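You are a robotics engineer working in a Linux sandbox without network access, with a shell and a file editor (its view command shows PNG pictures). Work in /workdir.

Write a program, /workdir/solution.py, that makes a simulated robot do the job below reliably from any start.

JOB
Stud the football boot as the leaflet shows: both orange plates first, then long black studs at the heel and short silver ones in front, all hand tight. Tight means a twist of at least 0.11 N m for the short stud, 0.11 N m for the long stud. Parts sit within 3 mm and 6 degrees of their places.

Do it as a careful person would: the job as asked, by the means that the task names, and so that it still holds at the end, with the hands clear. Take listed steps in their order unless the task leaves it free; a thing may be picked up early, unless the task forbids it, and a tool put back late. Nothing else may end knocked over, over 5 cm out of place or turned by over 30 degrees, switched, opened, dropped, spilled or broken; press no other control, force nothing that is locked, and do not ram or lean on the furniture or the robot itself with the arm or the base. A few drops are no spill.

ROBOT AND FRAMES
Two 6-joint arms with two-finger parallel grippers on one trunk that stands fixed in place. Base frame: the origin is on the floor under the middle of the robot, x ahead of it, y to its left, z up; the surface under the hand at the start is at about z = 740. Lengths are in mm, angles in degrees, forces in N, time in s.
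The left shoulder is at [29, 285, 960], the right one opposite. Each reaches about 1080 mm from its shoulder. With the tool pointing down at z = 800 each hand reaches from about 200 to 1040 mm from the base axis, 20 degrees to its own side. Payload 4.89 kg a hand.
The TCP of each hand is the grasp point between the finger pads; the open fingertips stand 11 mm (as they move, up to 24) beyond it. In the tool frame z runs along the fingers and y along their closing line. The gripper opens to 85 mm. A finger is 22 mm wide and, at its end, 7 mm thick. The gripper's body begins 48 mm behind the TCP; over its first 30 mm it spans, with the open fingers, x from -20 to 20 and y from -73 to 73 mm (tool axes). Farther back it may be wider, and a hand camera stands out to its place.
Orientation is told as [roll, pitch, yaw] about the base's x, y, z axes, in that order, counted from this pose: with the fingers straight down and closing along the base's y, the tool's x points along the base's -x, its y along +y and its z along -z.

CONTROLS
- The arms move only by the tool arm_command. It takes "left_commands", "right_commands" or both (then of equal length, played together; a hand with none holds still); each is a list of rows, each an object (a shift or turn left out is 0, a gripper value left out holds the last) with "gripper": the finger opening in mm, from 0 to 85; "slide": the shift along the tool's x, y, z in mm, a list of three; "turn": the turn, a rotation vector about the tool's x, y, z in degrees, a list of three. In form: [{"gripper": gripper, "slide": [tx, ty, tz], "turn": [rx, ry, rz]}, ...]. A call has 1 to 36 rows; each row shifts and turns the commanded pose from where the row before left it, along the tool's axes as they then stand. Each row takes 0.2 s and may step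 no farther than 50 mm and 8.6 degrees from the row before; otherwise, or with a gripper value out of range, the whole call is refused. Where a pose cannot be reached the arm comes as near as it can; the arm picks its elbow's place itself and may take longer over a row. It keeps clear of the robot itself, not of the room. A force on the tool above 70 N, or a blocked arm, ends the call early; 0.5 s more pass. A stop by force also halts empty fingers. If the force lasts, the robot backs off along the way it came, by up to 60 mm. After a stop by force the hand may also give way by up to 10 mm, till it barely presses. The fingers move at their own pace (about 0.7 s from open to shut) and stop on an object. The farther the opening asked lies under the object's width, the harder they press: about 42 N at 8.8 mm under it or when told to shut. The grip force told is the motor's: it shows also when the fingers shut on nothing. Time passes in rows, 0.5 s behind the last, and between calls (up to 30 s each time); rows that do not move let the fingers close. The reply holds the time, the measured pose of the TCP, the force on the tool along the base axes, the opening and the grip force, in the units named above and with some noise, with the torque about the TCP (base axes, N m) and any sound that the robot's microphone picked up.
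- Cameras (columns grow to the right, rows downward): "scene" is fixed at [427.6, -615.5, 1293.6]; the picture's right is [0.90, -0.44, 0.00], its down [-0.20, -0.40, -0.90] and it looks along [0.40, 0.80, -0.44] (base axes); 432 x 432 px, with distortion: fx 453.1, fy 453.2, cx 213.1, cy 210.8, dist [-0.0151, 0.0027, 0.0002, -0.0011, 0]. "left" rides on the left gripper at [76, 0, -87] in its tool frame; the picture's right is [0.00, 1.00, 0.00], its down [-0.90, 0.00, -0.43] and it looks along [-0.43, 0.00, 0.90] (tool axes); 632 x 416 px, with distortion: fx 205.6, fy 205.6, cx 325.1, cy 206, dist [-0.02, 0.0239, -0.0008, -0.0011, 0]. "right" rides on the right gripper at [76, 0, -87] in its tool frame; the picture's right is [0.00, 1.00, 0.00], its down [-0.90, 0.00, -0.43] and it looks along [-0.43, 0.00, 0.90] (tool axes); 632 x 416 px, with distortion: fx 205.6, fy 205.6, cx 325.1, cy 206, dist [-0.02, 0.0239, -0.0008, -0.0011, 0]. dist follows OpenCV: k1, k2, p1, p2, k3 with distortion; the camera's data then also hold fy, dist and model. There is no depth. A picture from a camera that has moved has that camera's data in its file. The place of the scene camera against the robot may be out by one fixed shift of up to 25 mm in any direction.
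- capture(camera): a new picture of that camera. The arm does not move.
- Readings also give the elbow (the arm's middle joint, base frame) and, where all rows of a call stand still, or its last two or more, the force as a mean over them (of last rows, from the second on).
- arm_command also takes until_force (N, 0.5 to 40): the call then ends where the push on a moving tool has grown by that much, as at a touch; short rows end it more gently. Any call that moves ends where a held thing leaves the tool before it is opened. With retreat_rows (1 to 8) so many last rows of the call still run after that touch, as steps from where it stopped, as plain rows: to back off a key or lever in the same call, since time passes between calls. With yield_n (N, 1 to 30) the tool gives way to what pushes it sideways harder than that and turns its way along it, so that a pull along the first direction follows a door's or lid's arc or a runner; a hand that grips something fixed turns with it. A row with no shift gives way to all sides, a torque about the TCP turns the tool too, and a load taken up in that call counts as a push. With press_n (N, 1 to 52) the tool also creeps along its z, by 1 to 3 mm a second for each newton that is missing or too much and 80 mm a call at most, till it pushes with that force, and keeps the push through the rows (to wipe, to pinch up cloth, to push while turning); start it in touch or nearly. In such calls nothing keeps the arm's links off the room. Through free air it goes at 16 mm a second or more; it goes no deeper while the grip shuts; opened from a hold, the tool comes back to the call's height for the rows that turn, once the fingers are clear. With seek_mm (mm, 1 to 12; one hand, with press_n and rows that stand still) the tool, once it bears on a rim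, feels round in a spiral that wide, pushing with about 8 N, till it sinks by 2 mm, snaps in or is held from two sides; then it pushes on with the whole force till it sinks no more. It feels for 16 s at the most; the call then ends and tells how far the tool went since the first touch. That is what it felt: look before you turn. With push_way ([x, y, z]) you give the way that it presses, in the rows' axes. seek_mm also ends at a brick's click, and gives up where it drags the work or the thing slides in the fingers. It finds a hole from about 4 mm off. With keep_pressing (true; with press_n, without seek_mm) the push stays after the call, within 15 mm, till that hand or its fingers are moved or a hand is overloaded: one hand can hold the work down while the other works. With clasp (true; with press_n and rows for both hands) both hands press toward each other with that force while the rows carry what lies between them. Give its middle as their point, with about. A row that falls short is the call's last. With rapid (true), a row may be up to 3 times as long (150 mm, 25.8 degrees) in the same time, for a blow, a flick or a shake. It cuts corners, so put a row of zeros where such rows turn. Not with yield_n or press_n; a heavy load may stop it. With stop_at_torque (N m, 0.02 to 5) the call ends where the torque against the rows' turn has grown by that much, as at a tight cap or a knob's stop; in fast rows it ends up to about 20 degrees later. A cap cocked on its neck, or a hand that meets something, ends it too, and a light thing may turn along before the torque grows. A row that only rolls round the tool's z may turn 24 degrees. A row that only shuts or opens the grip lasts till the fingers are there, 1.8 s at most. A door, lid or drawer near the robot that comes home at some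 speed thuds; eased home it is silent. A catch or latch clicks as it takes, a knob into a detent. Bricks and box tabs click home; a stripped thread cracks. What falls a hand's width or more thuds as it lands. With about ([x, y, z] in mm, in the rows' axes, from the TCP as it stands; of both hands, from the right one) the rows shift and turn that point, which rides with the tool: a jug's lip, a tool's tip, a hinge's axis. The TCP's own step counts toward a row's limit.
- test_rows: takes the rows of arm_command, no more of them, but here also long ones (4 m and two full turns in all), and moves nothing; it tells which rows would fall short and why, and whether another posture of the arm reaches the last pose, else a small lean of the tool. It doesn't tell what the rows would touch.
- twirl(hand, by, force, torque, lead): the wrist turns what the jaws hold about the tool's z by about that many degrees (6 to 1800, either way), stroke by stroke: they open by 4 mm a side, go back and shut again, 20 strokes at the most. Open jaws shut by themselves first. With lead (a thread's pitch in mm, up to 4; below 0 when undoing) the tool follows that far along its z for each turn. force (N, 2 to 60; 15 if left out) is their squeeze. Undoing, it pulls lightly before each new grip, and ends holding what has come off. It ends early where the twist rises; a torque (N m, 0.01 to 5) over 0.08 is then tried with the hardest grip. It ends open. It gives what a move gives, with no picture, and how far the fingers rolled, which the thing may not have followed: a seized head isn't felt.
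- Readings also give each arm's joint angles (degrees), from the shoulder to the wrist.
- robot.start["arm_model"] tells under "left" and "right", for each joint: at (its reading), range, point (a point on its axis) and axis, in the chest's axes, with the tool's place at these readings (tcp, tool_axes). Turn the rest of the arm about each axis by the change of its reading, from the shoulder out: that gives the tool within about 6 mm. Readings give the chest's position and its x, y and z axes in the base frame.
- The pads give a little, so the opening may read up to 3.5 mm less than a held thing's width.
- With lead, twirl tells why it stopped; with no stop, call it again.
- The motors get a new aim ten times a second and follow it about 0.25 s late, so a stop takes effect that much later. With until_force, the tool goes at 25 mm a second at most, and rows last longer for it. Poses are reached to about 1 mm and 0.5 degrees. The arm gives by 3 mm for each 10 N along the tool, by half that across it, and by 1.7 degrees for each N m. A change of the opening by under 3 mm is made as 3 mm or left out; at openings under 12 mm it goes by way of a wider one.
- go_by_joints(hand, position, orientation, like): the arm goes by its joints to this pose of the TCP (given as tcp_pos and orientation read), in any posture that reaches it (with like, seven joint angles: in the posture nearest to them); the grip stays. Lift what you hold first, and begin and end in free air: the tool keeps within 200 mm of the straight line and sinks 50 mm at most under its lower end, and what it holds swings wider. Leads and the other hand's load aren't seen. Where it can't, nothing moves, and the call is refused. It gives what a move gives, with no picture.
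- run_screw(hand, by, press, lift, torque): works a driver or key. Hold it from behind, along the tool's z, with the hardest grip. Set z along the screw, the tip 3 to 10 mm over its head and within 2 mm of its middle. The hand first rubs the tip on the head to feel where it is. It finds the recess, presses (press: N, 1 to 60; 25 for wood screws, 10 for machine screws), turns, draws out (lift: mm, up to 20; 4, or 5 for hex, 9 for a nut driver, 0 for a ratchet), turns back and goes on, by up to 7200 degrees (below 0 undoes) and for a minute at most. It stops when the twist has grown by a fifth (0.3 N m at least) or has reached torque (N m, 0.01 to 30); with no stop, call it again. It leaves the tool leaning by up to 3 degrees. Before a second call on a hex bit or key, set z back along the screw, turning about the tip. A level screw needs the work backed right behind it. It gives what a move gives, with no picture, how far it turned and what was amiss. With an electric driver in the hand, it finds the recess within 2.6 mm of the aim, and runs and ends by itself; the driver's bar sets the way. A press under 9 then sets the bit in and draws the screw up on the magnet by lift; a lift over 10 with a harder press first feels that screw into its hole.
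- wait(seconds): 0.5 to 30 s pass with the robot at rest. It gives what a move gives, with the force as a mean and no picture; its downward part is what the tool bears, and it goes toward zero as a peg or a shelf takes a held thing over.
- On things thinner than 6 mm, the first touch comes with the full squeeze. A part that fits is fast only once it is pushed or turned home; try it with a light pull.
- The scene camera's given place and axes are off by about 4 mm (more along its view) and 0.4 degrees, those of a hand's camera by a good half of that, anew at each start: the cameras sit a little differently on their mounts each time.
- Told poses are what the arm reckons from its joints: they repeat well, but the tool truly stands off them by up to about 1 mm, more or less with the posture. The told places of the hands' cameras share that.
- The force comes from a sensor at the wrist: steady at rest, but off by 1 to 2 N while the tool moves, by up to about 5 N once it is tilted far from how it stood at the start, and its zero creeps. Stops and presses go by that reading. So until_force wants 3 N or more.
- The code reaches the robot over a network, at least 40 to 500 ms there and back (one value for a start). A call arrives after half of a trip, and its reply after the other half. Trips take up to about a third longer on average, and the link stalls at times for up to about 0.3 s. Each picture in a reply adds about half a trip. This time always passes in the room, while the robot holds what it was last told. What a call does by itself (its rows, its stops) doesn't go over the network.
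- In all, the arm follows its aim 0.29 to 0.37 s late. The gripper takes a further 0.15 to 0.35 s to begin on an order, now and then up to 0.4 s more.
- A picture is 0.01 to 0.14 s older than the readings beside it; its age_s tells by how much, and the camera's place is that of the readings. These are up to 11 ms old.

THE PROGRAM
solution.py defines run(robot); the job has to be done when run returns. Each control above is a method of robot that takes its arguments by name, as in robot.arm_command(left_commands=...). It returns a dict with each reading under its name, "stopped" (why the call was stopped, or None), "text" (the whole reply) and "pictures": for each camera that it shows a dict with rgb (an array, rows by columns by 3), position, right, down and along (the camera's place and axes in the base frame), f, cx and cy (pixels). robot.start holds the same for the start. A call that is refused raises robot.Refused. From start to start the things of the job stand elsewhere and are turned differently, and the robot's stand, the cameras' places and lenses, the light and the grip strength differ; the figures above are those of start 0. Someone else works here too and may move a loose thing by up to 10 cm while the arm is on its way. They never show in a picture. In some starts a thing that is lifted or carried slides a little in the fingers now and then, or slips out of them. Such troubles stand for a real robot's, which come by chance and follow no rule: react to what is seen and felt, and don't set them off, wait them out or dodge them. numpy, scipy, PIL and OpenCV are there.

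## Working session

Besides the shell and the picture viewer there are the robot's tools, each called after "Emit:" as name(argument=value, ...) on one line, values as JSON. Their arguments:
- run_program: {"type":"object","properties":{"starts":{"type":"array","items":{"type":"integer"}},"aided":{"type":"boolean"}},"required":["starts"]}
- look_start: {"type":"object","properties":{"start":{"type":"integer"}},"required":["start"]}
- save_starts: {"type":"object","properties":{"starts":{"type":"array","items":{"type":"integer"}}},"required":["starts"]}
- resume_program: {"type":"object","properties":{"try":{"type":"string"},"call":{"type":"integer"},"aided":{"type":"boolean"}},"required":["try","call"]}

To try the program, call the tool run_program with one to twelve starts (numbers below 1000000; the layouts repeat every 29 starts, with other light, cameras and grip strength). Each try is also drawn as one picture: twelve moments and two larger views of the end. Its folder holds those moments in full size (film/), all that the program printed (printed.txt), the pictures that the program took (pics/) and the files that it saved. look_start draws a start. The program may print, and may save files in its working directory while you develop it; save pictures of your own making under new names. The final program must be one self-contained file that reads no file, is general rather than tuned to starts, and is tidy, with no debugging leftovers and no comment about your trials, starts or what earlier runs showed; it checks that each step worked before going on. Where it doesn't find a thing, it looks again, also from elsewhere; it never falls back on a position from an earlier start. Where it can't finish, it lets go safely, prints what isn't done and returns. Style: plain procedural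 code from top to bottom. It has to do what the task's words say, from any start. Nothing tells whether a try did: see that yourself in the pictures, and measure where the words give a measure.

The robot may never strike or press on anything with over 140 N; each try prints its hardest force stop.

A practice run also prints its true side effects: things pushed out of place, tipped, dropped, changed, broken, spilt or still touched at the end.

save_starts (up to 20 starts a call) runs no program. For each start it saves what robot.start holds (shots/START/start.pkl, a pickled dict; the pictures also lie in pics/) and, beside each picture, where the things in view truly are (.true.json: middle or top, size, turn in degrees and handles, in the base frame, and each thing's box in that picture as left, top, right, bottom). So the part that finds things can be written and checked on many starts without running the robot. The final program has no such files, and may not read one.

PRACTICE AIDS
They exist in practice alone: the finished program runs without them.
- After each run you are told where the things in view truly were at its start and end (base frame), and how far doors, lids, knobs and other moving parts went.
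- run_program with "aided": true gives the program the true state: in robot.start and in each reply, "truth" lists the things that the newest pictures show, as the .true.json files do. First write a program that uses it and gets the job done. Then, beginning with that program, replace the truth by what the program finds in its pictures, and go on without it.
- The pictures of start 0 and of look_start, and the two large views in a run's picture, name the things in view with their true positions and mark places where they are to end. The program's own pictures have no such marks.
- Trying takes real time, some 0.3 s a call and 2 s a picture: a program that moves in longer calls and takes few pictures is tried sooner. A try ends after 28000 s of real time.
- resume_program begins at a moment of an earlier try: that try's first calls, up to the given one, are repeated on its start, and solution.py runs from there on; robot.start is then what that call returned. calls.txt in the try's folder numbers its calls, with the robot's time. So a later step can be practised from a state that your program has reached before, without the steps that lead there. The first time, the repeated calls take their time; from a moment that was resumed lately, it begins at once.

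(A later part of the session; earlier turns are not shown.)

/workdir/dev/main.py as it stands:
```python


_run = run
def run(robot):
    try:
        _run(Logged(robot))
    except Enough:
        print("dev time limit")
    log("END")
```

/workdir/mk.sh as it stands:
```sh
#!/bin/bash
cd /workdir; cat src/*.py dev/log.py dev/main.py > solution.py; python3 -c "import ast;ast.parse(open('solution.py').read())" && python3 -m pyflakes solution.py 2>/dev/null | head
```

```bash
cd /workdir; cat src/50_search.py src/60_handling.py src/65_plates.py
```

```text
# ---------------------------------------------------------------- searching

def look_from(hand, pose):
    travel(hand, [within_reach(hand, pose)], 85)
    return look(hand)


def find_boot():
    for hand, y, z in (("left", 200, 1080), ("right", -100, 1080), ("left", 380, 1060), ("right", 60, 1040),
                       ("left", 60, 1040), ("right", -300, 1060)):
        boot = boot_in(look_from(hand, np.array([700, y, z, 0, 15.0])))
        if boot is not None:
            STATE["boot"] = boot
            for hand in HANDS:
                measure_boot(hand)
            return True
    raise Trouble("no picture shows the boot's sockets")


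def measure_boot(hand):
    """Measure the boot as this hand sees it."""
    middle = on_boot([[-57, 0, 945]])[0]
    views = [look_from(hand, np.append(middle + 35 * heading(yaw), [yaw, 0]))
             for yaw in ahead_at(hand, middle) + np.array([135, 45, -45, -135])]
    boot, camera_shift, quality = fit_sockets(views, STATE["boot"])
    if quality < 0.2:
        raise Trouble("its sockets do not show from near by")
    STATE["boot"] = STATE["boots"][hand] = boot
    STATE["mount"][hand][:2] += camera_shift


def overviews(near):
    """Pictures of the table from one lookout after another, the nearest to this point first."""
    places = on_boot(at_height(LOOKOUTS, 1000))
    choices = itertools.product(range(len(places)), (0, 150, -150))
    for index, turn in sorted(choices, key=lambda choice: distance(places[choice[0]], near) + abs(choice[1])):
        hand = "left" if LOOKOUTS[index, 0] < -100 else "right"
        STATE["overview"] = look_from(hand, np.append(places[index], [ahead_at(hand, places[index]) + turn, 0]))
        yield STATE["overview"]


def find_plate(name):
    """A plate's pose, wherever it lies."""
    for view in overviews(STATE["last_seen"][name]):
        for rough in plate_spots(view, name):
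            pose, quality = locate_plate(view, name, rough, 9)
            if quality > 0.12 and TABLE <= pose[2] < MOUTH + 15:
                STATE["last_seen"][name] = pose[:3]
                return pose * [1, 1, 1, 1, 0]
    raise Trouble("no picture shows the %s plate" % name)


def in_sight(eye, point, cloud):
    ray = unit(eye - point)
    depth = (cloud - point) @ ray
    aside = np.linalg.norm(cloud - point - depth[:, None] * ray, axis=1)
    return not ((depth > 12) & (depth < np.linalg.norm(eye - point)) & (aside < np.minimum(depth / 3, 14))).any()


def close_views(hand, point, cloud):
    """Two pictures of a point from near by and from directions well apart."""
    views, ahead = [], ahead_at(hand, point)
    for back, lean, turn in itertools.product((60, 95, 150, 240), (0, -15, 15, 30, -35),
                                              (0, 60, -60, 105, -105, 150, -150)):
        pose = holding(point, ahead + turn, lean, np.array([0, 0, back]))
        eye = pose[:3] + axes_of(pose) @ STATE["mount"][hand]
        apart = all(unit(eye - point) @ unit(view["position"] - point) < 0.85 for view in views)
        way = apart and in_sight(eye, point, cloud) and way_in(hand, pose, 50, cloud)
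        if way:
            travel(hand, way + [pose], 50)
            views.append(look(hand))
        if len(views) == 2:
            break
    return views


def rest_height(kind, tilt):
    """How high the middle of a resting stud's flange is above the ground."""
    length, tilt = STUD_LENGTH[kind], np.radians(tilt)
    profile = np.array([[-THREAD_LENGTH, 2.5], [0.2, 9.8], [9.5, 8.7], [length - 0.9, 6.5], [length, 5.0]])
    return (profile @ [-np.cos(tilt), np.sin(tilt)]).max()


def surroundings(views, place):
    """Points on everything near a place that a hand could run into."""
    boards = np.append(place[:2], BOARD) + lattice(110, 2.0)
    wood = cv2.morphologyEx(is_wood(views, boards).reshape(111, 111).astype(np.uint8), cv2.MORPH_OPEN, np.ones((3, 3)))
    wood = cv2.dilate(wood, cv2.getStructuringElement(cv2.MORPH_ELLIPSE, (5, 5)))
    inner = cv2.erode(wood, np.ones((3, 3)))
    inner[::3, ::3] = 0
    studs = [stud_cloud(middle - 8 * UP) for middle in STATE["studs"] if distance(middle, place) > 16]
    return np.vstack([fixed_cloud(), boards[(wood > inner).ravel()], *studs])


def inspect_stud(overview, kind, middle):
    """From close views: the stud's pose, the height of the ground under it and what surrounds it."""
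    STATE["studs"] = [other for other in STATE["studs"] if distance(other, middle) > 10]
    views = close_views(overview["hand"], middle, surroundings([overview], middle))
    if not views:
        return None
    heights = (SOLE + 12,) if middle[2] > SOLE else (TABLE + 11, BOARD + 9)
    fits = [fit for z in heights for fit in fit_stud(views, kind, on_level(overview, project(overview, middle), z)[0],
                                                     RESTING_TILTS[kind], 9, 7.5)]
    score, stud = max(fits, key=lambda fit: fit[0])
    log("   stud", kind, r1(middle), r1(stud), [(int(p[4]), round(float(s), 1)) for s, p in fits], len(views))
    if score < 24 or stud_kind(views, stud_middle(kind, stud)) != kind:
        return None
    if any(np.linalg.norm(stud[:3] - socket_of(overview["hand"], number)) < 10 for number in STATE["turned"]):
        return None
    height = rest_height(kind, stud[4])
    rests = [(ground, ground + height) for ground in (TABLE, STAND, BOARD, SOLE, MOUTH)]
    if stud[4] == STANDING:
        rests = [(BOARD, BOARD)] + [rest for rest in rests if rest[0] != STAND or stud[2] < BOARD - 3]
    ground, z = min(rests, key=lambda rest: abs(rest[1] - stud[2]))
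    if abs(z - stud[2]) > 4 and stud[2] > TABLE + height:
        ground, z = stud[2] - height, stud[2]
    middle = stud_middle(kind, shifted(stud, (z - stud[2]) * UP))
    stud = fit_stud(views, kind, middle, stud[4:], 4.5, 0, stud[3] + np.arange(-10, 11, 10))[0][1]
    return stud, ground, surroundings(views + [overview], stud)


def find_stud(kind):
    """The first loose stud of this kind that close views confirm."""
    for view in overviews(STATE["last_seen"][kind]):
        spots = stud_spots(view, SOLE) + stud_spots(view, BOARD)
        log("   spots", [(round(float(s)), k[0], r1(m, 0)) for s, k, m in spots])
        for _, seen_kind, middle in spots:
            if seen_kind == kind and all(np.linalg.norm(middle - place) > 12 for place in STATE["no_stud"]):
                STATE["studs"] = [other for score, _, other in spots if score > 27]
                found = inspect_stud(view, kind, middle)
                if found:
                    return found
                STATE["no_stud"].append(middle)
    STATE["no_stud"] = []
    raise Trouble("no picture shows a loose %s stud" % kind)


# ---------------------------------------------------------------- taking and putting down
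# A hold tells which hand has which part: the part's origin in the tool frame, the hand's
# lean less the part's, and whether the part points the opposite way to the hand.

def hold_of(hand, name, pose, part):
    reverse = abs(wrap(part[3] - pose[3])) > 90
    return {"hand": hand, "name": name, "reverse": reverse,
            "offset": ((part[:3] - pose[:3]) @ axes_of(pose)) * [1, 0, 1],
            "angle": wrap(pose[4] - (flipped(part) if reverse else part)[4])}


def held_pose(hold):
    """Where the held part is now."""
    pose = measured_pose(hold["hand"])
    part = shifted(pose, measured_axes(hold["hand"]) @ hold["offset"]) - [0, 0, 0, 0, hold["angle"]]
    return flipped(part) if hold["reverse"] else part


def carrying(hold, part):
    """The hand's pose at which the held part has this pose."""
    part = flipped(part) if hold["reverse"] else part
    yaw = wrap(part[3], ahead_at(hold["hand"], part))
    return holding(part[:3], yaw, wrap(part[4] + hold["angle"]), hold["offset"])


def pad_offset(name, across, *placings):
    """Where a point of a part lies in the tool frame when the pads reach as far over it as they may.
    Each placing is the hand's lean and the point's height above the lowest that a finger may come."""
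    beyond = [(11 * abs(np.sin(lean)) - across * np.sin(lean) - height) / np.cos(lean)
              for lean, height in ((np.radians(lean), height) for lean, height in placings)]
    return np.array([across, 0, fingertip(WIDTH[name]) + max(-5.0, *beyond)])


def grips(hand, name):
    return abs(reading(hand, "finger_gap") - WIDTH[name]) < 5.5


def refit(view, name, part, partly_hidden):
    """A resting part's pose, measured afresh near where it should be, or None if it is not there."""
    if name in PLATES:
        pose, quality = locate_plate(view, name, part, 3.5)
        log("   refit", name, r1(pose - part, 2), r1(quality, 2))
        return pose if quality > 0.11 else None
    score, pose = fit_stud([view], name, stud_middle(name, part), part[4:], 4.5, 0, part[3:4])[0]
    log("   refit", name, r1(pose - part), r1(score), partly_hidden)
    if score > 20:
        return pose
    return part if partly_hidden and score > 8 else None


def take(hold, part, squeezed, way, cloud):
    """Come along the way, see that the part is still there, and grip it.
    The part's second pose is the one that the closing fingers will turn it to."""
    hand, name = hold["hand"], hold["name"]
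    travel(hand, way, OPENING[name])
    view = look(hand)
    seen = refit(view, name, part, not in_sight(view["position"], part[:3], cloud))
    if seen is None or distance(seen, part) > 7:
        raise Trouble("it is no longer where it was seen")
    seen = squeezed + seen - part
    pose = carrying(hold, np.append(seen[:4], squeezed[4]))
    forward = axes_of(pose)[:, 2]
    move(hand, shifted(pose, -16 * forward), step=10)
    if feel(hand, 16 * forward):
        if np.linalg.norm(aim(hand) - pose) > 7:
            raise Trouble("the fingers met something on their way to it")
        move(hand, shifted(aim(hand), (fingertip(OPENING[name]) - fingertip(WIDTH[name]) - 0.5) * forward))
    play(hand, [0.0])
    if not grips(hand, name):
        raise Trouble("the fingers missed it")
    STATE["hold"] = hold_of(hand, name, measured_pose(hand), seen)


def lift(hand):
    move(hand, shifted(aim(hand), 10 * UP), step=5)


def let_go(hand, opening):
    play(hand, [opening])
    STATE["hold"] = None
    take_measured_as_aim(hand)


def free_places():
    """Places on the bare table that both hands reach, the handiest first."""
    view = STATE["overview"]
    bare, points = from_above(view, (sum(tints(view)) < 0.2) * past_boot(view), TABLE, 3.0)
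    room = 3.0 * cv2.distanceTransform((bare > 0.5).astype(np.uint8), cv2.DIST_L2, 5)
    handy = on_boot([[-60, -170, TABLE]])[0]
    places = [point for point in points[::8, ::8][room[::8, ::8] > 62]
              if all(distance(point, stud) > 62 for stud in STATE["studs"])
              and all(reachable(hand, np.append(point + 30 * UP, [ahead_at(hand, point), 0]), 15) for hand in HANDS)]
    return sorted(places, key=lambda place: distance(place, handy))[:25]


def staging_tilt(angle):
    """The most upright tilt at which a stud held at this angle can be put down, and the hand's lean for it."""
    for rest in (STANDING, LEANING, LYING, HEAD_DOWN):
        tilt = -rest if angle > 0 else rest
        lean = np.clip(wrap(tilt + angle), -32, 32)
        if abs(wrap(tilt + angle) - lean) <= {STANDING: 0, LEANING: 16, LYING: 30, HEAD_DOWN: 90}[rest]:
            return rest, lean


def set_down():
    """Put the held part on a free place of the table, from where either hand can take it."""
    hold = STATE["hold"]
    hand, name = hold["hand"], hold["name"]
    rest, lean = (None, hold["angle"]) if name in PLATES else staging_tilt(hold["angle"])
    height = 0.0 if name in PLATES else rest_height(name, rest)
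    turns = (0, 30, -30, 90, -90, 160, -160)
    for place in free_places():
        cloud = surroundings([STATE["overview"]], place)
        for turn in turns if lean >= hold["angle"] or name in PLATES else turns[::-1]:
            pose = holding(place + (height + 8) * UP, ahead_at(hand, place) + turn, lean, hold["offset"])
            way = way_in(hand, pose, OPENING[name], cloud)
            if way:
                travel(hand, way + [pose])
                feel(hand, -16 * UP, 3.0)
                let_go(hand, OPENING[name])
                STATE["last_seen"][name] = place
                rise(hand)
                return
    raise Trouble("there is no free place to put it down")


def lower_and_release():
    """Put down what is held: on a free place, or else right below. If it is gone, note where."""
    hand, name = STATE["hold"]["hand"], STATE["hold"]["name"]
    for put_down in (set_down, lambda: feel(hand, (TABLE - aim(hand)[2]) * UP)):
        play(hand, [0.0])
        if STATE["hold"] and reading(hand, "finger_gap") > 3:
            try:
                put_down()
                break
            except Trouble:
                take_measured_as_aim(hand)
    if STATE["hold"]:
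        STATE["last_seen"][name] = aim(hand)[:3]
        let_go(hand, OPENING[name])


def withdraw():
    """After trouble: free the fingers and lift both hands clear."""
    if STATE["hold"]:
        lower_and_release()
    for hand in HANDS:
        if reading(hand, "grasp_force") > 5:
            let_go(hand, min(85.0, reading(hand, "finger_gap") + 7))
        if aim(hand)[2] < TRAVEL - 2:
            rise(hand)


# ---------------------------------------------------------------- fitting the plates

def plate_seats(hand, name):
    """The poses in which a plate sits on the boot."""
    boot, (x, y, yaw) = STATE["boots"][hand], PLATES[name]["place"]
    middle = placed(np.array([[x, y, SOLE]]), boot)[0]
    return [np.append(middle, [boot[3] + yaw + turn, 0]) for turn in PLATES[name]["alike"]]


def way_to_seat(hold, cloud):
    """The seat that the held plate can be brought to, and the hand's way there; or None."""
    for seat in sorted(plate_seats(hold["hand"], hold["name"]),
                       key=lambda seat: abs(posture(hold["hand"], carrying(hold, seat))["roll"])):
        way = way_in(hold["hand"], shifted(carrying(hold, seat), 2 * UP), OPENING[hold["name"]], cloud)
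        if way:
            return seat, way
    return None


def plan_plate(name, plate):
    """The best hold on a plate and the way to it. One that reaches the boot comes before one that does not."""
    cloud, choices = fixed_cloud(), []
    for hand, part, lean in itertools.product(HANDS, (plate, flipped(plate)), (0, 8, -8, 16, -16, 24, -24)):
        offset = pad_offset(name, 4.0 * np.sign(lean), (lean, -PLATES[name]["ledge"] - 0.8))
        pose = holding(plate[:3], wrap(part[3], ahead_at(hand, plate)), lean, offset)
        hold = hold_of(hand, name, pose, plate)
        way = way_in(hand, shifted(pose, 1.5 * UP), OPENING[name], cloud)
        if way:
            cost = abs(lean) + 0.02 * abs(posture(hand, pose)["roll"]) + 3 * (hand != STATE["overview"]["hand"])
            choices.append((cost + (0 if way_to_seat(hold, cloud) else 100), hold, way))
    if not choices:
        raise Trouble("neither hand can get at it")
    return min(choices, key=lambda choice: choice[0])[1:]


def is_seated(view, name):
    for seat in plate_seats(view["hand"], name):
        pose, quality = fit_plate([view], name, seat, [1.5, 1.5, 1.5, 2, 0])
        log("   seated?", r1(pose - seat, 2), r1(quality, 2))
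        if quality > 0.12 and distance(pose, seat) < 2.6 and abs(pose[2] - SOLE) < 3 and abs(pose[3] - seat[3]) < 4:
            return True
    return False


def measure_held_plate():
    """Measure how the plate sits in the fingers now."""
    hand, name = STATE["hold"]["hand"], STATE["hold"]["name"]
    pose, quality = fit_plate([look(hand)], name, held_pose(STATE["hold"]), [1.5, 1.5, 1.5, 2, 2])
    log("   held", name, r1(pose - held_pose(STATE["hold"]), 2), r1(quality, 2))
    if quality < 0.11 or not grips(hand, name):
        raise Trouble("it no longer sits properly in the fingers")
    hold = hold_of(hand, name, measured_pose(hand), pose)
    if np.linalg.norm(hold["offset"] - STATE["hold"]["offset"]) > 1.5 or abs(hold["angle"] - STATE["hold"]["angle"]) > 2:
        STATE["hold"] = hold


def seat_plate():
    """Lower the held plate over its bosses till it rests on the sole; False if the hand can't get there."""
    hand, name = STATE["hold"]["hand"], STATE["hold"]["name"]
    plan = way_to_seat(STATE["hold"], fixed_cloud())
    if not plan:
        return False
    seat, way = plan
    travel(hand, way)
    for nudge in NUDGES:
        measure_held_plate()
        pose = carrying(STATE["hold"], shifted(seat, np.append(1.4 * nudge, 9)))
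        arrive(hand, pose)
        touched = feel(hand, -13 * UP)
        if touched and SOLE + 1.5 < held_pose(STATE["hold"])[2] < SOLE + 3.5:
            feel(hand, -6 * UP, 8.0)
        log("   touch", touched, r1(held_pose(STATE["hold"]) - seat, 2))
        if touched and held_pose(STATE["hold"])[2] < SOLE + 2.4:
            let_go(hand, OPENING[name])
            return True
        move(hand, pose, step=5)
    raise Trouble("it does not go down over its bosses")


def fit_plate_to_boot(name):
    """One round of work on a plate; True once a picture shows it seated."""
    plate = find_plate(name)
    if not is_seated(STATE["overview"], name):
        hold, way = plan_plate(name, plate)
        take(hold, plate, plate, way, fixed_cloud())
        lift(hold["hand"])
        if not seat_plate():
            set_down()
            return False
        seat = STATE["last_seen"][name] = plate_seats(hold["hand"], name)[0]
        above = np.append(seat[:2], [950, aim(hold["hand"])[3], 0])
        if not is_seated(look_from(hold["hand"], shifted(above, 30 * heading(above[3]))), name):
            raise Trouble("the picture does not show it seated")
    return True
```

```bash
cd /workdir; cat src/70_studs.py src/90_run.py; cat v/truth.txt | head -70
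```

```text
# ---------------------------------------------------------------- fitting the studs

def socket_of(hand, number):
    return placed(at_height(SOCKETS[[number]], MOUTH), STATE["boots"][hand])[0]


def turning_arc(hand, point, lean, offset, cloud):
    """The longest run of poses, in the sense that tightens, in which the hand can circle a point that
    has this offset in the tool frame. At its two ends there is also room to open the fingers."""
    yaws = ahead_at(hand, point) + np.linspace(164, -164, 43)
    poses = [holding(point, yaw, lean, offset) for yaw in yaws]
    runs = itertools.groupby(poses, lambda pose: is_clear(hand, pose, WIDTH["short"], cloud))
    arc = max([list(run) for clear, run in runs if clear], key=len, default=[])
    for end in (0, -1):
        while arc and clearance(hand, arc[end], STROKE_OPENING + 3, cloud) < 6.5:
            arc.pop(end)
    return arc


def span(arc):
    return arc[0][3] - arc[-1][3] if arc else 0.0


def middle_of(arc, count):
    return arc[max(0, (len(arc) - count) // 2):][:count]


def starting_arc(hold, number, cloud):
    """The arc through which the held stud can be turned on its socket."""
    if abs(hold["angle"]) > 27:
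        return []
    point = socket_of(hold["hand"], number) + (THREAD_LENGTH - 0.5) * UP
    return turning_arc(hold["hand"], point, hold["angle"], hold["offset"], cloud)


def stud_holds(hand, kind, stud, ground):
    """Ways to hold a resting stud, for its socket or only for putting it down elsewhere. Each has its
    cost, whether it is meant for the socket, the hand, its pose, and the stud's pose once it is squeezed."""
    axis = upright(*stud[3:])
    point, ahead = stud[:3] + 2 * axis, ahead_at(hand, stud)
    yaws = list(ahead + np.arange(-165, 166, 15.0))
    if stud[4] % 180:
        yaws += [wrap(stud[3], ahead), wrap(stud[3] + 180, ahead)]
    for yaw, lean in itertools.product(yaws, range(-56, 41, 8)):
        tilt = np.degrees(np.arctan2(-axis @ heading(yaw), axis[2]))
        askew, angle = np.degrees(np.arcsin(abs(axis @ heading(yaw + 90)))), wrap(lean - tilt)
        part = np.append(point - 2 * upright(yaw, tilt), [yaw, tilt])
        rest = staging_tilt(angle)[0]
        cost = (0.6 * abs(angle) + 0.4 * abs(lean) + 3 * max(0, abs(lean) - 32) + 2 * askew
                + 0.02 * abs(yaw - ahead) + 3 * (hand != STATE["overview"]["hand"]))
        uses = [(False, 60 + rest, [(angle, 4.8)] if rest == STANDING else [])] if askew < 50 else []
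        if askew < 20 and abs(angle) <= 25:
            uses.append((True, 0, [(angle, 3.0)]))
        for (direct, extra, put), across in itertools.product(uses, (0, 3.5, -3.5, 7, -7)):
            offset = pad_offset(kind, across, (lean, point[2] - ground - 1.7), *put)
            beyond = offset[2] - fingertip(WIDTH[kind])
            if beyond < (4 if abs(angle) < 35 else -2):
                yield (cost + extra + 3 * max(beyond, -4) + abs(across), direct, hand,
                       holding(point, yaw, lean, offset), part)


def plan_stud(kind, number, stud, ground, cloud):
    """The best hold on a stud, the stud's pose in line with it, and the way there."""
    choices = [choice for hand in HANDS for choice in stud_holds(hand, kind, stud, ground)]
    boot_cloud, spans = fixed_cloud(), {}
    for cost, direct, hand, pose, part in sorted(choices, key=lambda choice: choice[0]):
        hold = hold_of(hand, kind, pose, part)
        key = (hand, round(hold["angle"] / 2), *hold["offset"].round())
        if spans.get(key, 360) < 90 and direct:
            continue
        way = way_in(hand, pose, OPENING[kind], cloud)
        if way and direct:
            spans[key] = span(starting_arc(hold, number, boot_cloud))
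        if way and (not direct or spans[key] >= 90):
            log("   plan", r1(cost), direct, hand, r1(pose), r1(part), r1(hold["offset"]), r1(spans.get(key, 0)))
            return hold, part, way
    raise Trouble("neither hand can get at it")


def has_caught(hand):
    """Whether the held stud stays down when the hand pulls lightly."""
    pose, height = aim(hand), reading(hand, "tcp_pos")[2]
    play(hand, [shifted(pose, lift * UP) for lift in (2.0, 4.0, 4.0, 4.0)])
    log("   pull", r1(reading(hand, "ft_force")), r1(reading(hand, "tcp_pos")[2] - height, 2))
    return reading(hand, "tcp_pos")[2] - height < 1.5


def start_thread(number):
    """Set the held stud on its socket and turn it till the thread catches; False if the hand can't."""
    hand, kind = STATE["hold"]["hand"], STATE["hold"]["name"]
    arc = middle_of(starting_arc(STATE["hold"], number, fixed_cloud()), 13)
    if span(arc) < 55:
        return False
    travel(hand, [shifted(arc[0], HOVER * UP)])
    for height, nudge in zip((24, 11, 11, 11, 11), NUDGES):
        above = np.append(1.8 * nudge, height)
        arrive(hand, shifted(arc[0], above))
        if not feel(hand, -(height + 7) * UP) or not grips(hand, kind) or aim(hand)[2] > arc[0][2] + 6:
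            raise Trouble("it does not meet its socket")
        shift = aim(hand)[:3] - arc[0][:3] - 1.2 * UP
        log("   touch", r1(shift, 2))
        stopped = play(hand, [shifted(pose, shift) for pose in arc])
        STATE["turned"][number] = arc[0][3] - aim(hand)[3]
        if has_caught(hand) or not grips(hand, kind):
            log("   caught", STATE["turned"][number])
            let_go(hand, STROKE_OPENING + 3)
            return True
        move(hand, shifted(aim(hand), 8 * UP))
        del STATE["turned"][number]
        if stopped:
            raise Trouble(stopped)
        move(hand, *[shifted(pose, 11 * UP) for pose in arc[::-1]])
    raise Trouble("its thread does not catch")


def working_arc(number, height, offset_at, wanted):
    """The hand and the arc for turning about a point above a socket: as upright as can be had, and as long
    as wanted. The point's offset in the tool frame is given as a function of the hand's lean."""
    cloud, choices = fixed_cloud(), []
    for lean in (0, 6, 12, 18, 24, 30):
        for hand in HANDS:
            arc = turning_arc(hand, socket_of(hand, number) + height * UP, lean, offset_at(lean), cloud)
            choices.append((min(span(arc), 2 * wanted) - 2 * lean + 20 * (aim(hand)[2] < TRAVEL), hand, arc))
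        _, hand, arc = max(choices, key=lambda choice: choice[0] - 999 * (span(choice[2]) < 50))
        if span(arc) >= wanted:
            break
    if span(arc) < 50:
        raise Trouble("neither hand can turn it there")
    return hand, arc


def run_in(number, kind):
    """Turn a started stud in by its flange, stroke by stroke, till it is snug or its thread should be used up."""
    hand, arc = working_arc(number, 6, lambda lean: pad_offset(kind, 0, (lean, 1.2)), 150)
    travel(hand, [shifted(arc[0], 24 * UP)], STROKE_OPENING + 3)
    bumps = 0
    while bumps < 4 and len(arc) > 3:
        arrive(hand, shifted(arc[0], 10 * UP))
        if feel(hand, -10 * UP, 5.0):
            move(hand, shifted(arc[0], 10 * UP))
            arc, bumps = arc[2:], bumps + 1
            continue
        play(hand, [0.0])
        if not grips(hand, kind):
            break
        left = THREAD_TURN - STATE["turned"][number]
        stroke = [pose for pose in arc if arc[0][3] - pose[3] < left + 30]
        stroke = stroke[1:] if arc[0][4] else between(stroke[0], stroke[-1], 1, 23.5)
        last = left < span(arc) + 100
        stopped = play(hand, stroke, stop_at_torque=SNUG if last else STIFF)
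        let_go(hand, STROKE_OPENING)
        STATE["turned"][number] += arc[0][3] - aim(hand)[3]
        log("   turned", r1(STATE["turned"][number]), bool(stopped))
        if STATE["turned"][number] > THREAD_TURN - (100 if stopped else 0) or stopped and not last:
            break
        back = [shifted(pose, 10 * UP) for pose in [arc[0], *stroke][::-1] if pose[3] > aim(hand)[3] - 4]
        if play(hand, along([aim(hand), shifted(aim(hand), 10 * UP), back[0]], 10) + back[1:]):
            raise Trouble("the hand was held up on its way back")


def twist_on(hand, point):
    """The torque in N m that the hand feels about an upright line through this point."""
    lever = (reading(hand, "tcp_pos") - point) / 1000
    return (reading(hand, "ft_torque") + np.cross(lever, reading(hand, "ft_force")))[2]


def press_home(number, kind):
    """Press the shut fingertips on a stud's top and turn it, which twists harder than a pinch can.
    Gives how far the stud stood above its seat, and the twist that it bore over the last steps."""
    hand, arc = working_arc(number, STUD_LENGTH[kind], lambda lean: np.array([9.0 * (lean > 0), 0, fingertip(0)]), 60)
    socket = socket_of(hand, number)
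    arc = middle_of(arc, 8)
    travel(hand, [shifted(arc[0], 18 * UP)], 0)
    arrive(hand, shifted(arc[0], 10 * UP))
    idle = twist_on(hand, socket)
    touched = feel(hand, -14 * UP)
    proud = aim(hand)[2] - arc[0][2]
    if not touched or proud > THREAD_LENGTH + 1.5:
        del STATE["turned"][number]
        raise Trouble("it is not in its socket")
    steps, twists = along([shifted(pose, proud * UP) for pose in arc], 1, 2.7), []
    press = {"press_n": FINGERTIP_PRESS, "keep_pressing": True, "push_way": (-UP @ axes_of(arc[0])).round(4).tolist()}
    for rows in [[aim(hand)] * 4, steps[:-12]] + [steps[first:][:2] for first in range(-12, 0, 2)]:
        if play(hand, rows, **press):
            twists = [idle]
            break
        twists.append(twist_on(hand, socket))
    play(hand, along([aim(hand), shifted(aim(hand), 32 * UP)], 8))
    take_measured_as_aim(hand)
    log("   twists", r1(twists, 2), r1(idle, 3), r1(twist_on(hand, socket), 3), "proud", r1(proud, 2), "lean", arc[0][4])
    return proud, np.median(twists[-5:]) - (idle + twist_on(hand, socket)) / 2


def tighten(number, kind):
    """Turn a started stud in till it is down on its plate and bears the full twist."""
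    for _ in range(6):
        run_in(number, kind)
        proud, twist = press_home(number, kind)
        log("   twist", r1(twist, 3), r1(STATE["turned"][number]))
        if proud < 1.6 and twist >= TIGHT:
            print("The %s stud in socket %d bears %.2f N m." % (kind, number + 1, twist))
            return True
        STATE["turned"][number] = THREAD_TURN - max(50 if twist > SNUG else 300, 360 * (proud - 1) / THREAD_PITCH)
    raise Trouble("it does not come tight")


def fit_stud_to_boot(number, kind):
    """One round of work on a stud; True once it is tight in its socket."""
    if number not in STATE["turned"]:
        stud, ground, cloud = find_stud(kind)
        if stud[4] == STANDING and np.linalg.norm(stud[:3] - socket_of("left", number)) < 6:
            STATE["turned"][number] = 0.0
            return False
        hold, part, way = plan_stud(kind, number, stud, ground, cloud)
        take(hold, stud, part, way, cloud)
        lift(hold["hand"])
        if not start_thread(number):
            set_down()
            return False
    return tighten(number, kind)


# ---------------------------------------------------------------- the job

def begin(robot):
    STATE.clear()
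    STATE.update(robot=robot, reply=robot.start, aim={}, aim_axes={}, mount={}, boots={}, hold=None,
                 way_out={hand: [] for hand in HANDS}, done=[], turned={}, studs=[], no_stud=[],
                 arms={hand: arm_sizes(robot.start, hand) for hand in HANDS})
    for hand in HANDS:
        take_measured_as_aim(hand)
        calibrate_camera(hand, robot.start["pictures"][hand])


def persist(what, step, *arguments):
    """Repeat a step till it tells that it is done, backing off after each trouble."""
    for _ in range(10):
        try:
            if step(*arguments):
                return True
        except Trouble as trouble:
            print("%s: %s." % (what, trouble))
            log("TROUBLE", what, trouble)
            try:
                withdraw()
            except Trouble as trouble:
                print("Backing off: %s." % trouble)
                log("TROUBLE backing off", trouble)
    return False


def run(robot):
    begin(robot)
    if persist("The boot", find_boot):
        left, right = on_boot(at_height(LOOKOUTS[1::-1], TABLE))
        STATE["last_seen"] = {"forefoot": left, "heel": left, "short": right, "long": right}
        for name in PLATES:
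            if not persist("The %s plate" % name, fit_plate_to_boot, name):
                break
            STATE["done"].append(name)
        else:
            for number, kind in STUD_ORDER:
                if persist("The %s stud for socket %d" % (kind, number + 1), fit_stud_to_boot, number, kind):
                    STATE["done"].append(number)
    for hand in HANDS:
        persist("The %s hand" % hand, lambda: park(hand) or True)
    missing = ["the %s plate" % name for name in PLATES if name not in STATE["done"]]
    missing += ["the %s stud in socket %d" % (kind, number + 1) for number, kind in STUD_ORDER if number not in STATE["done"]]
    print("Not done: %s." % ", ".join(missing) if missing else "Both plates are on and all six studs are tight.")
0 [533.2, 174.1, 1136.5] [569.1, -201.9, 1126.9] [ 427.6 -615.5 1293.6]
     forefoot plate [739.0, 244.0, 768.0] [90.0, 83.0, 16.0] -87.0 0 [760.0, 776.0]
     heel plate [842.0, 251.0, 762.0] [44.0, 66.0, 5.0] -87.0 0 [760.0, 765.0]
     long stud [736.0, -110.0, 768.0] [19.0, 19.0, 24.0] -101.0 0 [756.0, 780.0]
     long stud [779.0, -169.0, 768.0] [19.0, 19.0, 24.0] -101.0 0 [756.0, 780.0]
     short stud [727.0, -159.0, 765.0] [19.0, 19.0, 19.0] -101.0 0 [756.0, 775.0]
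     short stud [746.0, -61.0, 765.0] [19.0, 19.0, 19.0] -101.0 0 [756.0, 775.0]
     short stud [789.0, -120.0, 765.0] [19.0, 19.0, 19.0] -101.0 0 [756.0, 775.0]
     short stud [897.0, -141.0, 750.0] [19.0, 19.0, 19.0] 120.0 0 [740.0, 759.0]
     stud holder [763.0, -115.0, 750.0] [150.0, 100.0, 20.0] -101.0 0 [740.0, 760.0]
1 [543.6, 393.1, 1116.8] [546.7, -122.3, 1100.0] [ 335.6  958.2 1194.5]
     forefoot plate [812.0, 530.0, 768.0] [90.0, 83.0, 16.0] -107.0 0 [760.0, 776.0]
     heel plate [911.0, 501.0, 762.0] [44.0, 66.0, 5.0] -107.0 0 [760.0, 765.0]
     long stud [726.0, 27.0, 768.0] [19.0, 19.0, 24.0] -72.0 0 [756.0, 780.0]
     long stud [793.0, -4.0, 768.0] [19.0, 19.0, 24.0] -72.0 0 [756.0, 780.0]
     short stud [711.0, 75.0, 765.0] [19.0, 19.0, 19.0] -72.0 0 [756.0, 775.0]
     short stud [741.0, -20.0, 765.0] [19.0, 19.0, 19.0] -72.0 0 [756.0, 775.0]
     short stud [778.0, 44.0, 765.0] [19.0, 19.0, 19.0] -72.0 0 [756.0, 775.0]
     short stud [907.0, 110.0, 750.0] [19.0, 19.0, 19.0] 22.0 0 [740.0, 759.0]
     stud holder [752.0, 35.0, 750.0] [150.0, 100.0, 20.0] -72.0 0 [740.0, 760.0]
2 [628.5, 394.3, 1099.3] [513.1, -224.7, 1164.8] [ 120.9 -487.1 1141.5]
     forefoot plate [797.0, 382.0, 768.0] [90.0, 83.0, 16.0] -67.0 0 [760.0, 776.0]
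     heel plate [891.0, 423.0, 762.0] [44.0, 66.0, 5.0] -67.0 0 [760.0, 765.0]
     long stud [763.0, -103.0, 768.0] [19.0, 19.0, 24.0] -59.0 0 [756.0, 780.0]
     long stud [835.0, -118.0, 768.0] [19.0, 19.0, 24.0] -59.0 0 [756.0, 780.0]
     plate rest [838.0, 400.0, 750.0] [110.0, 200.0, 20.0] -67.0 0 [740.0, 760.0]
     short stud [737.0, -60.0, 765.0] [19.0, 19.0, 19.0] -59.0 0 [756.0, 775.0]
     short stud [789.0, -146.0, 765.0] [19.0, 19.0, 19.0] -59.0 0 [756.0, 775.0]
     short stud [809.0, -75.0, 765.0] [19.0, 19.0, 19.0] -59.0 0 [756.0, 775.0]
     short stud [841.0, 4.0, 749.0] [19.0, 19.0, 19.0] 120.0 97 [737.0, 761.0]
3 [578.5, 169.6, 1092.5] [561.2, -237.2, 1105.4] [ 300.1 -602.3 1282.9]
     forefoot plate [715.0, 213.0, 768.0] [90.0, 83.0, 16.0] -64.0 0 [760.0, 776.0]
     heel plate [807.0, 259.0, 762.0] [44.0, 66.0, 5.0] -64.0 0 [760.0, 765.0]
     long stud [748.0, -173.0, 768.0] [19.0, 19.0, 24.0] -118.0 0 [756.0, 780.0]
     long stud [821.0, -268.0, 748.0] [19.0, 19.0, 24.0] -164.0 100 [735.0, 761.0]
     plate rest [755.0, 233.0, 750.0] [110.0, 200.0, 20.0] -64.0 0 [740.0, 760.0]
     short stud [724.0, -217.0, 765.0] [19.0, 19.0, 19.0] -118.0 0 [756.0, 775.0]
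     short stud [772.0, -128.0, 765.0] [19.0, 19.0, 19.0] -118.0 0 [756.0, 775.0]
     short stud [796.0, -198.0, 765.0] [19.0, 19.0, 19.0] -118.0 0 [756.0, 775.0]
     short stud [819.0, -154.0, 765.0] [19.0, 19.0, 19.0] -118.0 0 [756.0, 775.0]
     stud holder [772.0, -185.0, 750.0] [150.0, 100.0, 20.0] -118.0 0 [740.0, 760.0]
4 [543.9, 135.6, 1153.8] [676.6, -398.4, 1081.7] [ 205.6 -572.5 1250.3]
     forefoot plate [828.0, 276.0, 768.0] [90.0, 83.0, 16.0] -53.0 0 [760.0, 776.0]
     heel plate [909.0, 339.0, 762.0] [44.0, 66.0, 5.0] -53.0 0 [760.0, 765.0]
     long stud [830.0, -226.0, 768.0] [19.0, 19.0, 24.0] -114.0 0 [756.0, 780.0]
     long stud [859.0, -294.0, 768.0] [19.0, 19.0, 24.0] -114.0 0 [756.0, 780.0]
     short stud [810.0, -272.0, 765.0] [19.0, 19.0, 19.0] -114.0 0 [756.0, 775.0]
     short stud [851.0, -180.0, 765.0] [19.0, 19.0, 19.0] -114.0 0 [756.0, 775.0]
     short stud [880.0, -248.0, 765.0] [19.0, 19.0, 19.0] -114.0 0 [756.0, 775.0]
     short stud [965.0, -229.0, 749.0] [19.0, 19.0, 19.0] 69.0 97 [735.0, 763.0]
     stud holder [855.0, -237.0, 750.0] [150.0, 100.0, 20.0] -114.0 0 [740.0, 760.0]
5 [523.6, 200.6, 1136.9] [592.7, -282.6, 1108.5] [ 214.7 -633.1 1186.3]
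     forefoot plate [737.0, 297.0, 768.0] [90.0, 83.0, 16.0] -67.0 0 [760.0, 776.0]
     heel plate [831.0, 338.0, 762.0] [44.0, 66.0, 5.0] -67.0 0 [760.0, 765.0]
     long stud [692.0, -228.0, 768.0] [19.0, 19.0, 24.0] -127.0 0 [756.0, 780.0]
     long stud [706.0, -300.0, 768.0] [19.0, 19.0, 24.0] -127.0 0 [756.0, 780.0]
     short stud [663.0, -268.0, 765.0] [19.0, 19.0, 19.0] -127.0 0 [756.0, 775.0]
     short stud [722.0, -188.0, 765.0] [19.0, 19.0, 19.0] -127.0 0 [756.0, 775.0]
     short stud [736.0, -260.0, 765.0] [19.0, 19.0, 19.0] -127.0 0 [756.0, 775.0]
     short stud [896.0, -131.0, 750.0] [19.0, 19.0, 19.0] -5.0 0 [740.0, 759.0]
     stud holder [714.0, -244.0, 750.0] [150.0, 100.0, 20.0] -127.0 0 [740.0, 760.0]
6 [545.1, 130.9, 1127.2] [571.9, -279.8, 1148.2] [ 213.8 -628.6 1178.4]
     forefoot plate [681.0, 284.0, 768.0] [90.0, 83.0, 16.0] -105.0 0 [760.0, 776.0]
     heel plate [781.0, 259.0, 762.0] [44.0, 66.0, 5.0] -105.0 0 [760.0, 765.0]
     long stud [787.0, -268.0, 768.0] [19.0, 19.0, 24.0] -71.0 0 [756.0, 780.0]
     long stud [854.0, -298.0, 768.0] [19.0, 19.0, 24.0] -71.0 0 [756.0, 780.0]
     plate rest [725.0, 274.0, 750.0] [110.0, 200.0, 20.0] -105.0 0 [740.0, 760.0]
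     short stud [771.0, -221.0, 765.0] [19.0, 19.0, 19.0] -71.0 0 [756.0, 775.0]
     short stud [803.0, -316.0, 765.0] [19.0, 19.0, 19.0] -71.0 0 [756.0, 775.0]
     short stud [838.0, -251.0, 765.0] [19.0, 19.0, 19.0] -71.0 0 [756.0, 775.0]
```

```bash
cd /workdir; sed -i 's/^LIMIT = .*/LIMIT = 2600/' dev/log.py; ./mk.sh; wc -l solution.py
```

```text
1527 solution.py
```

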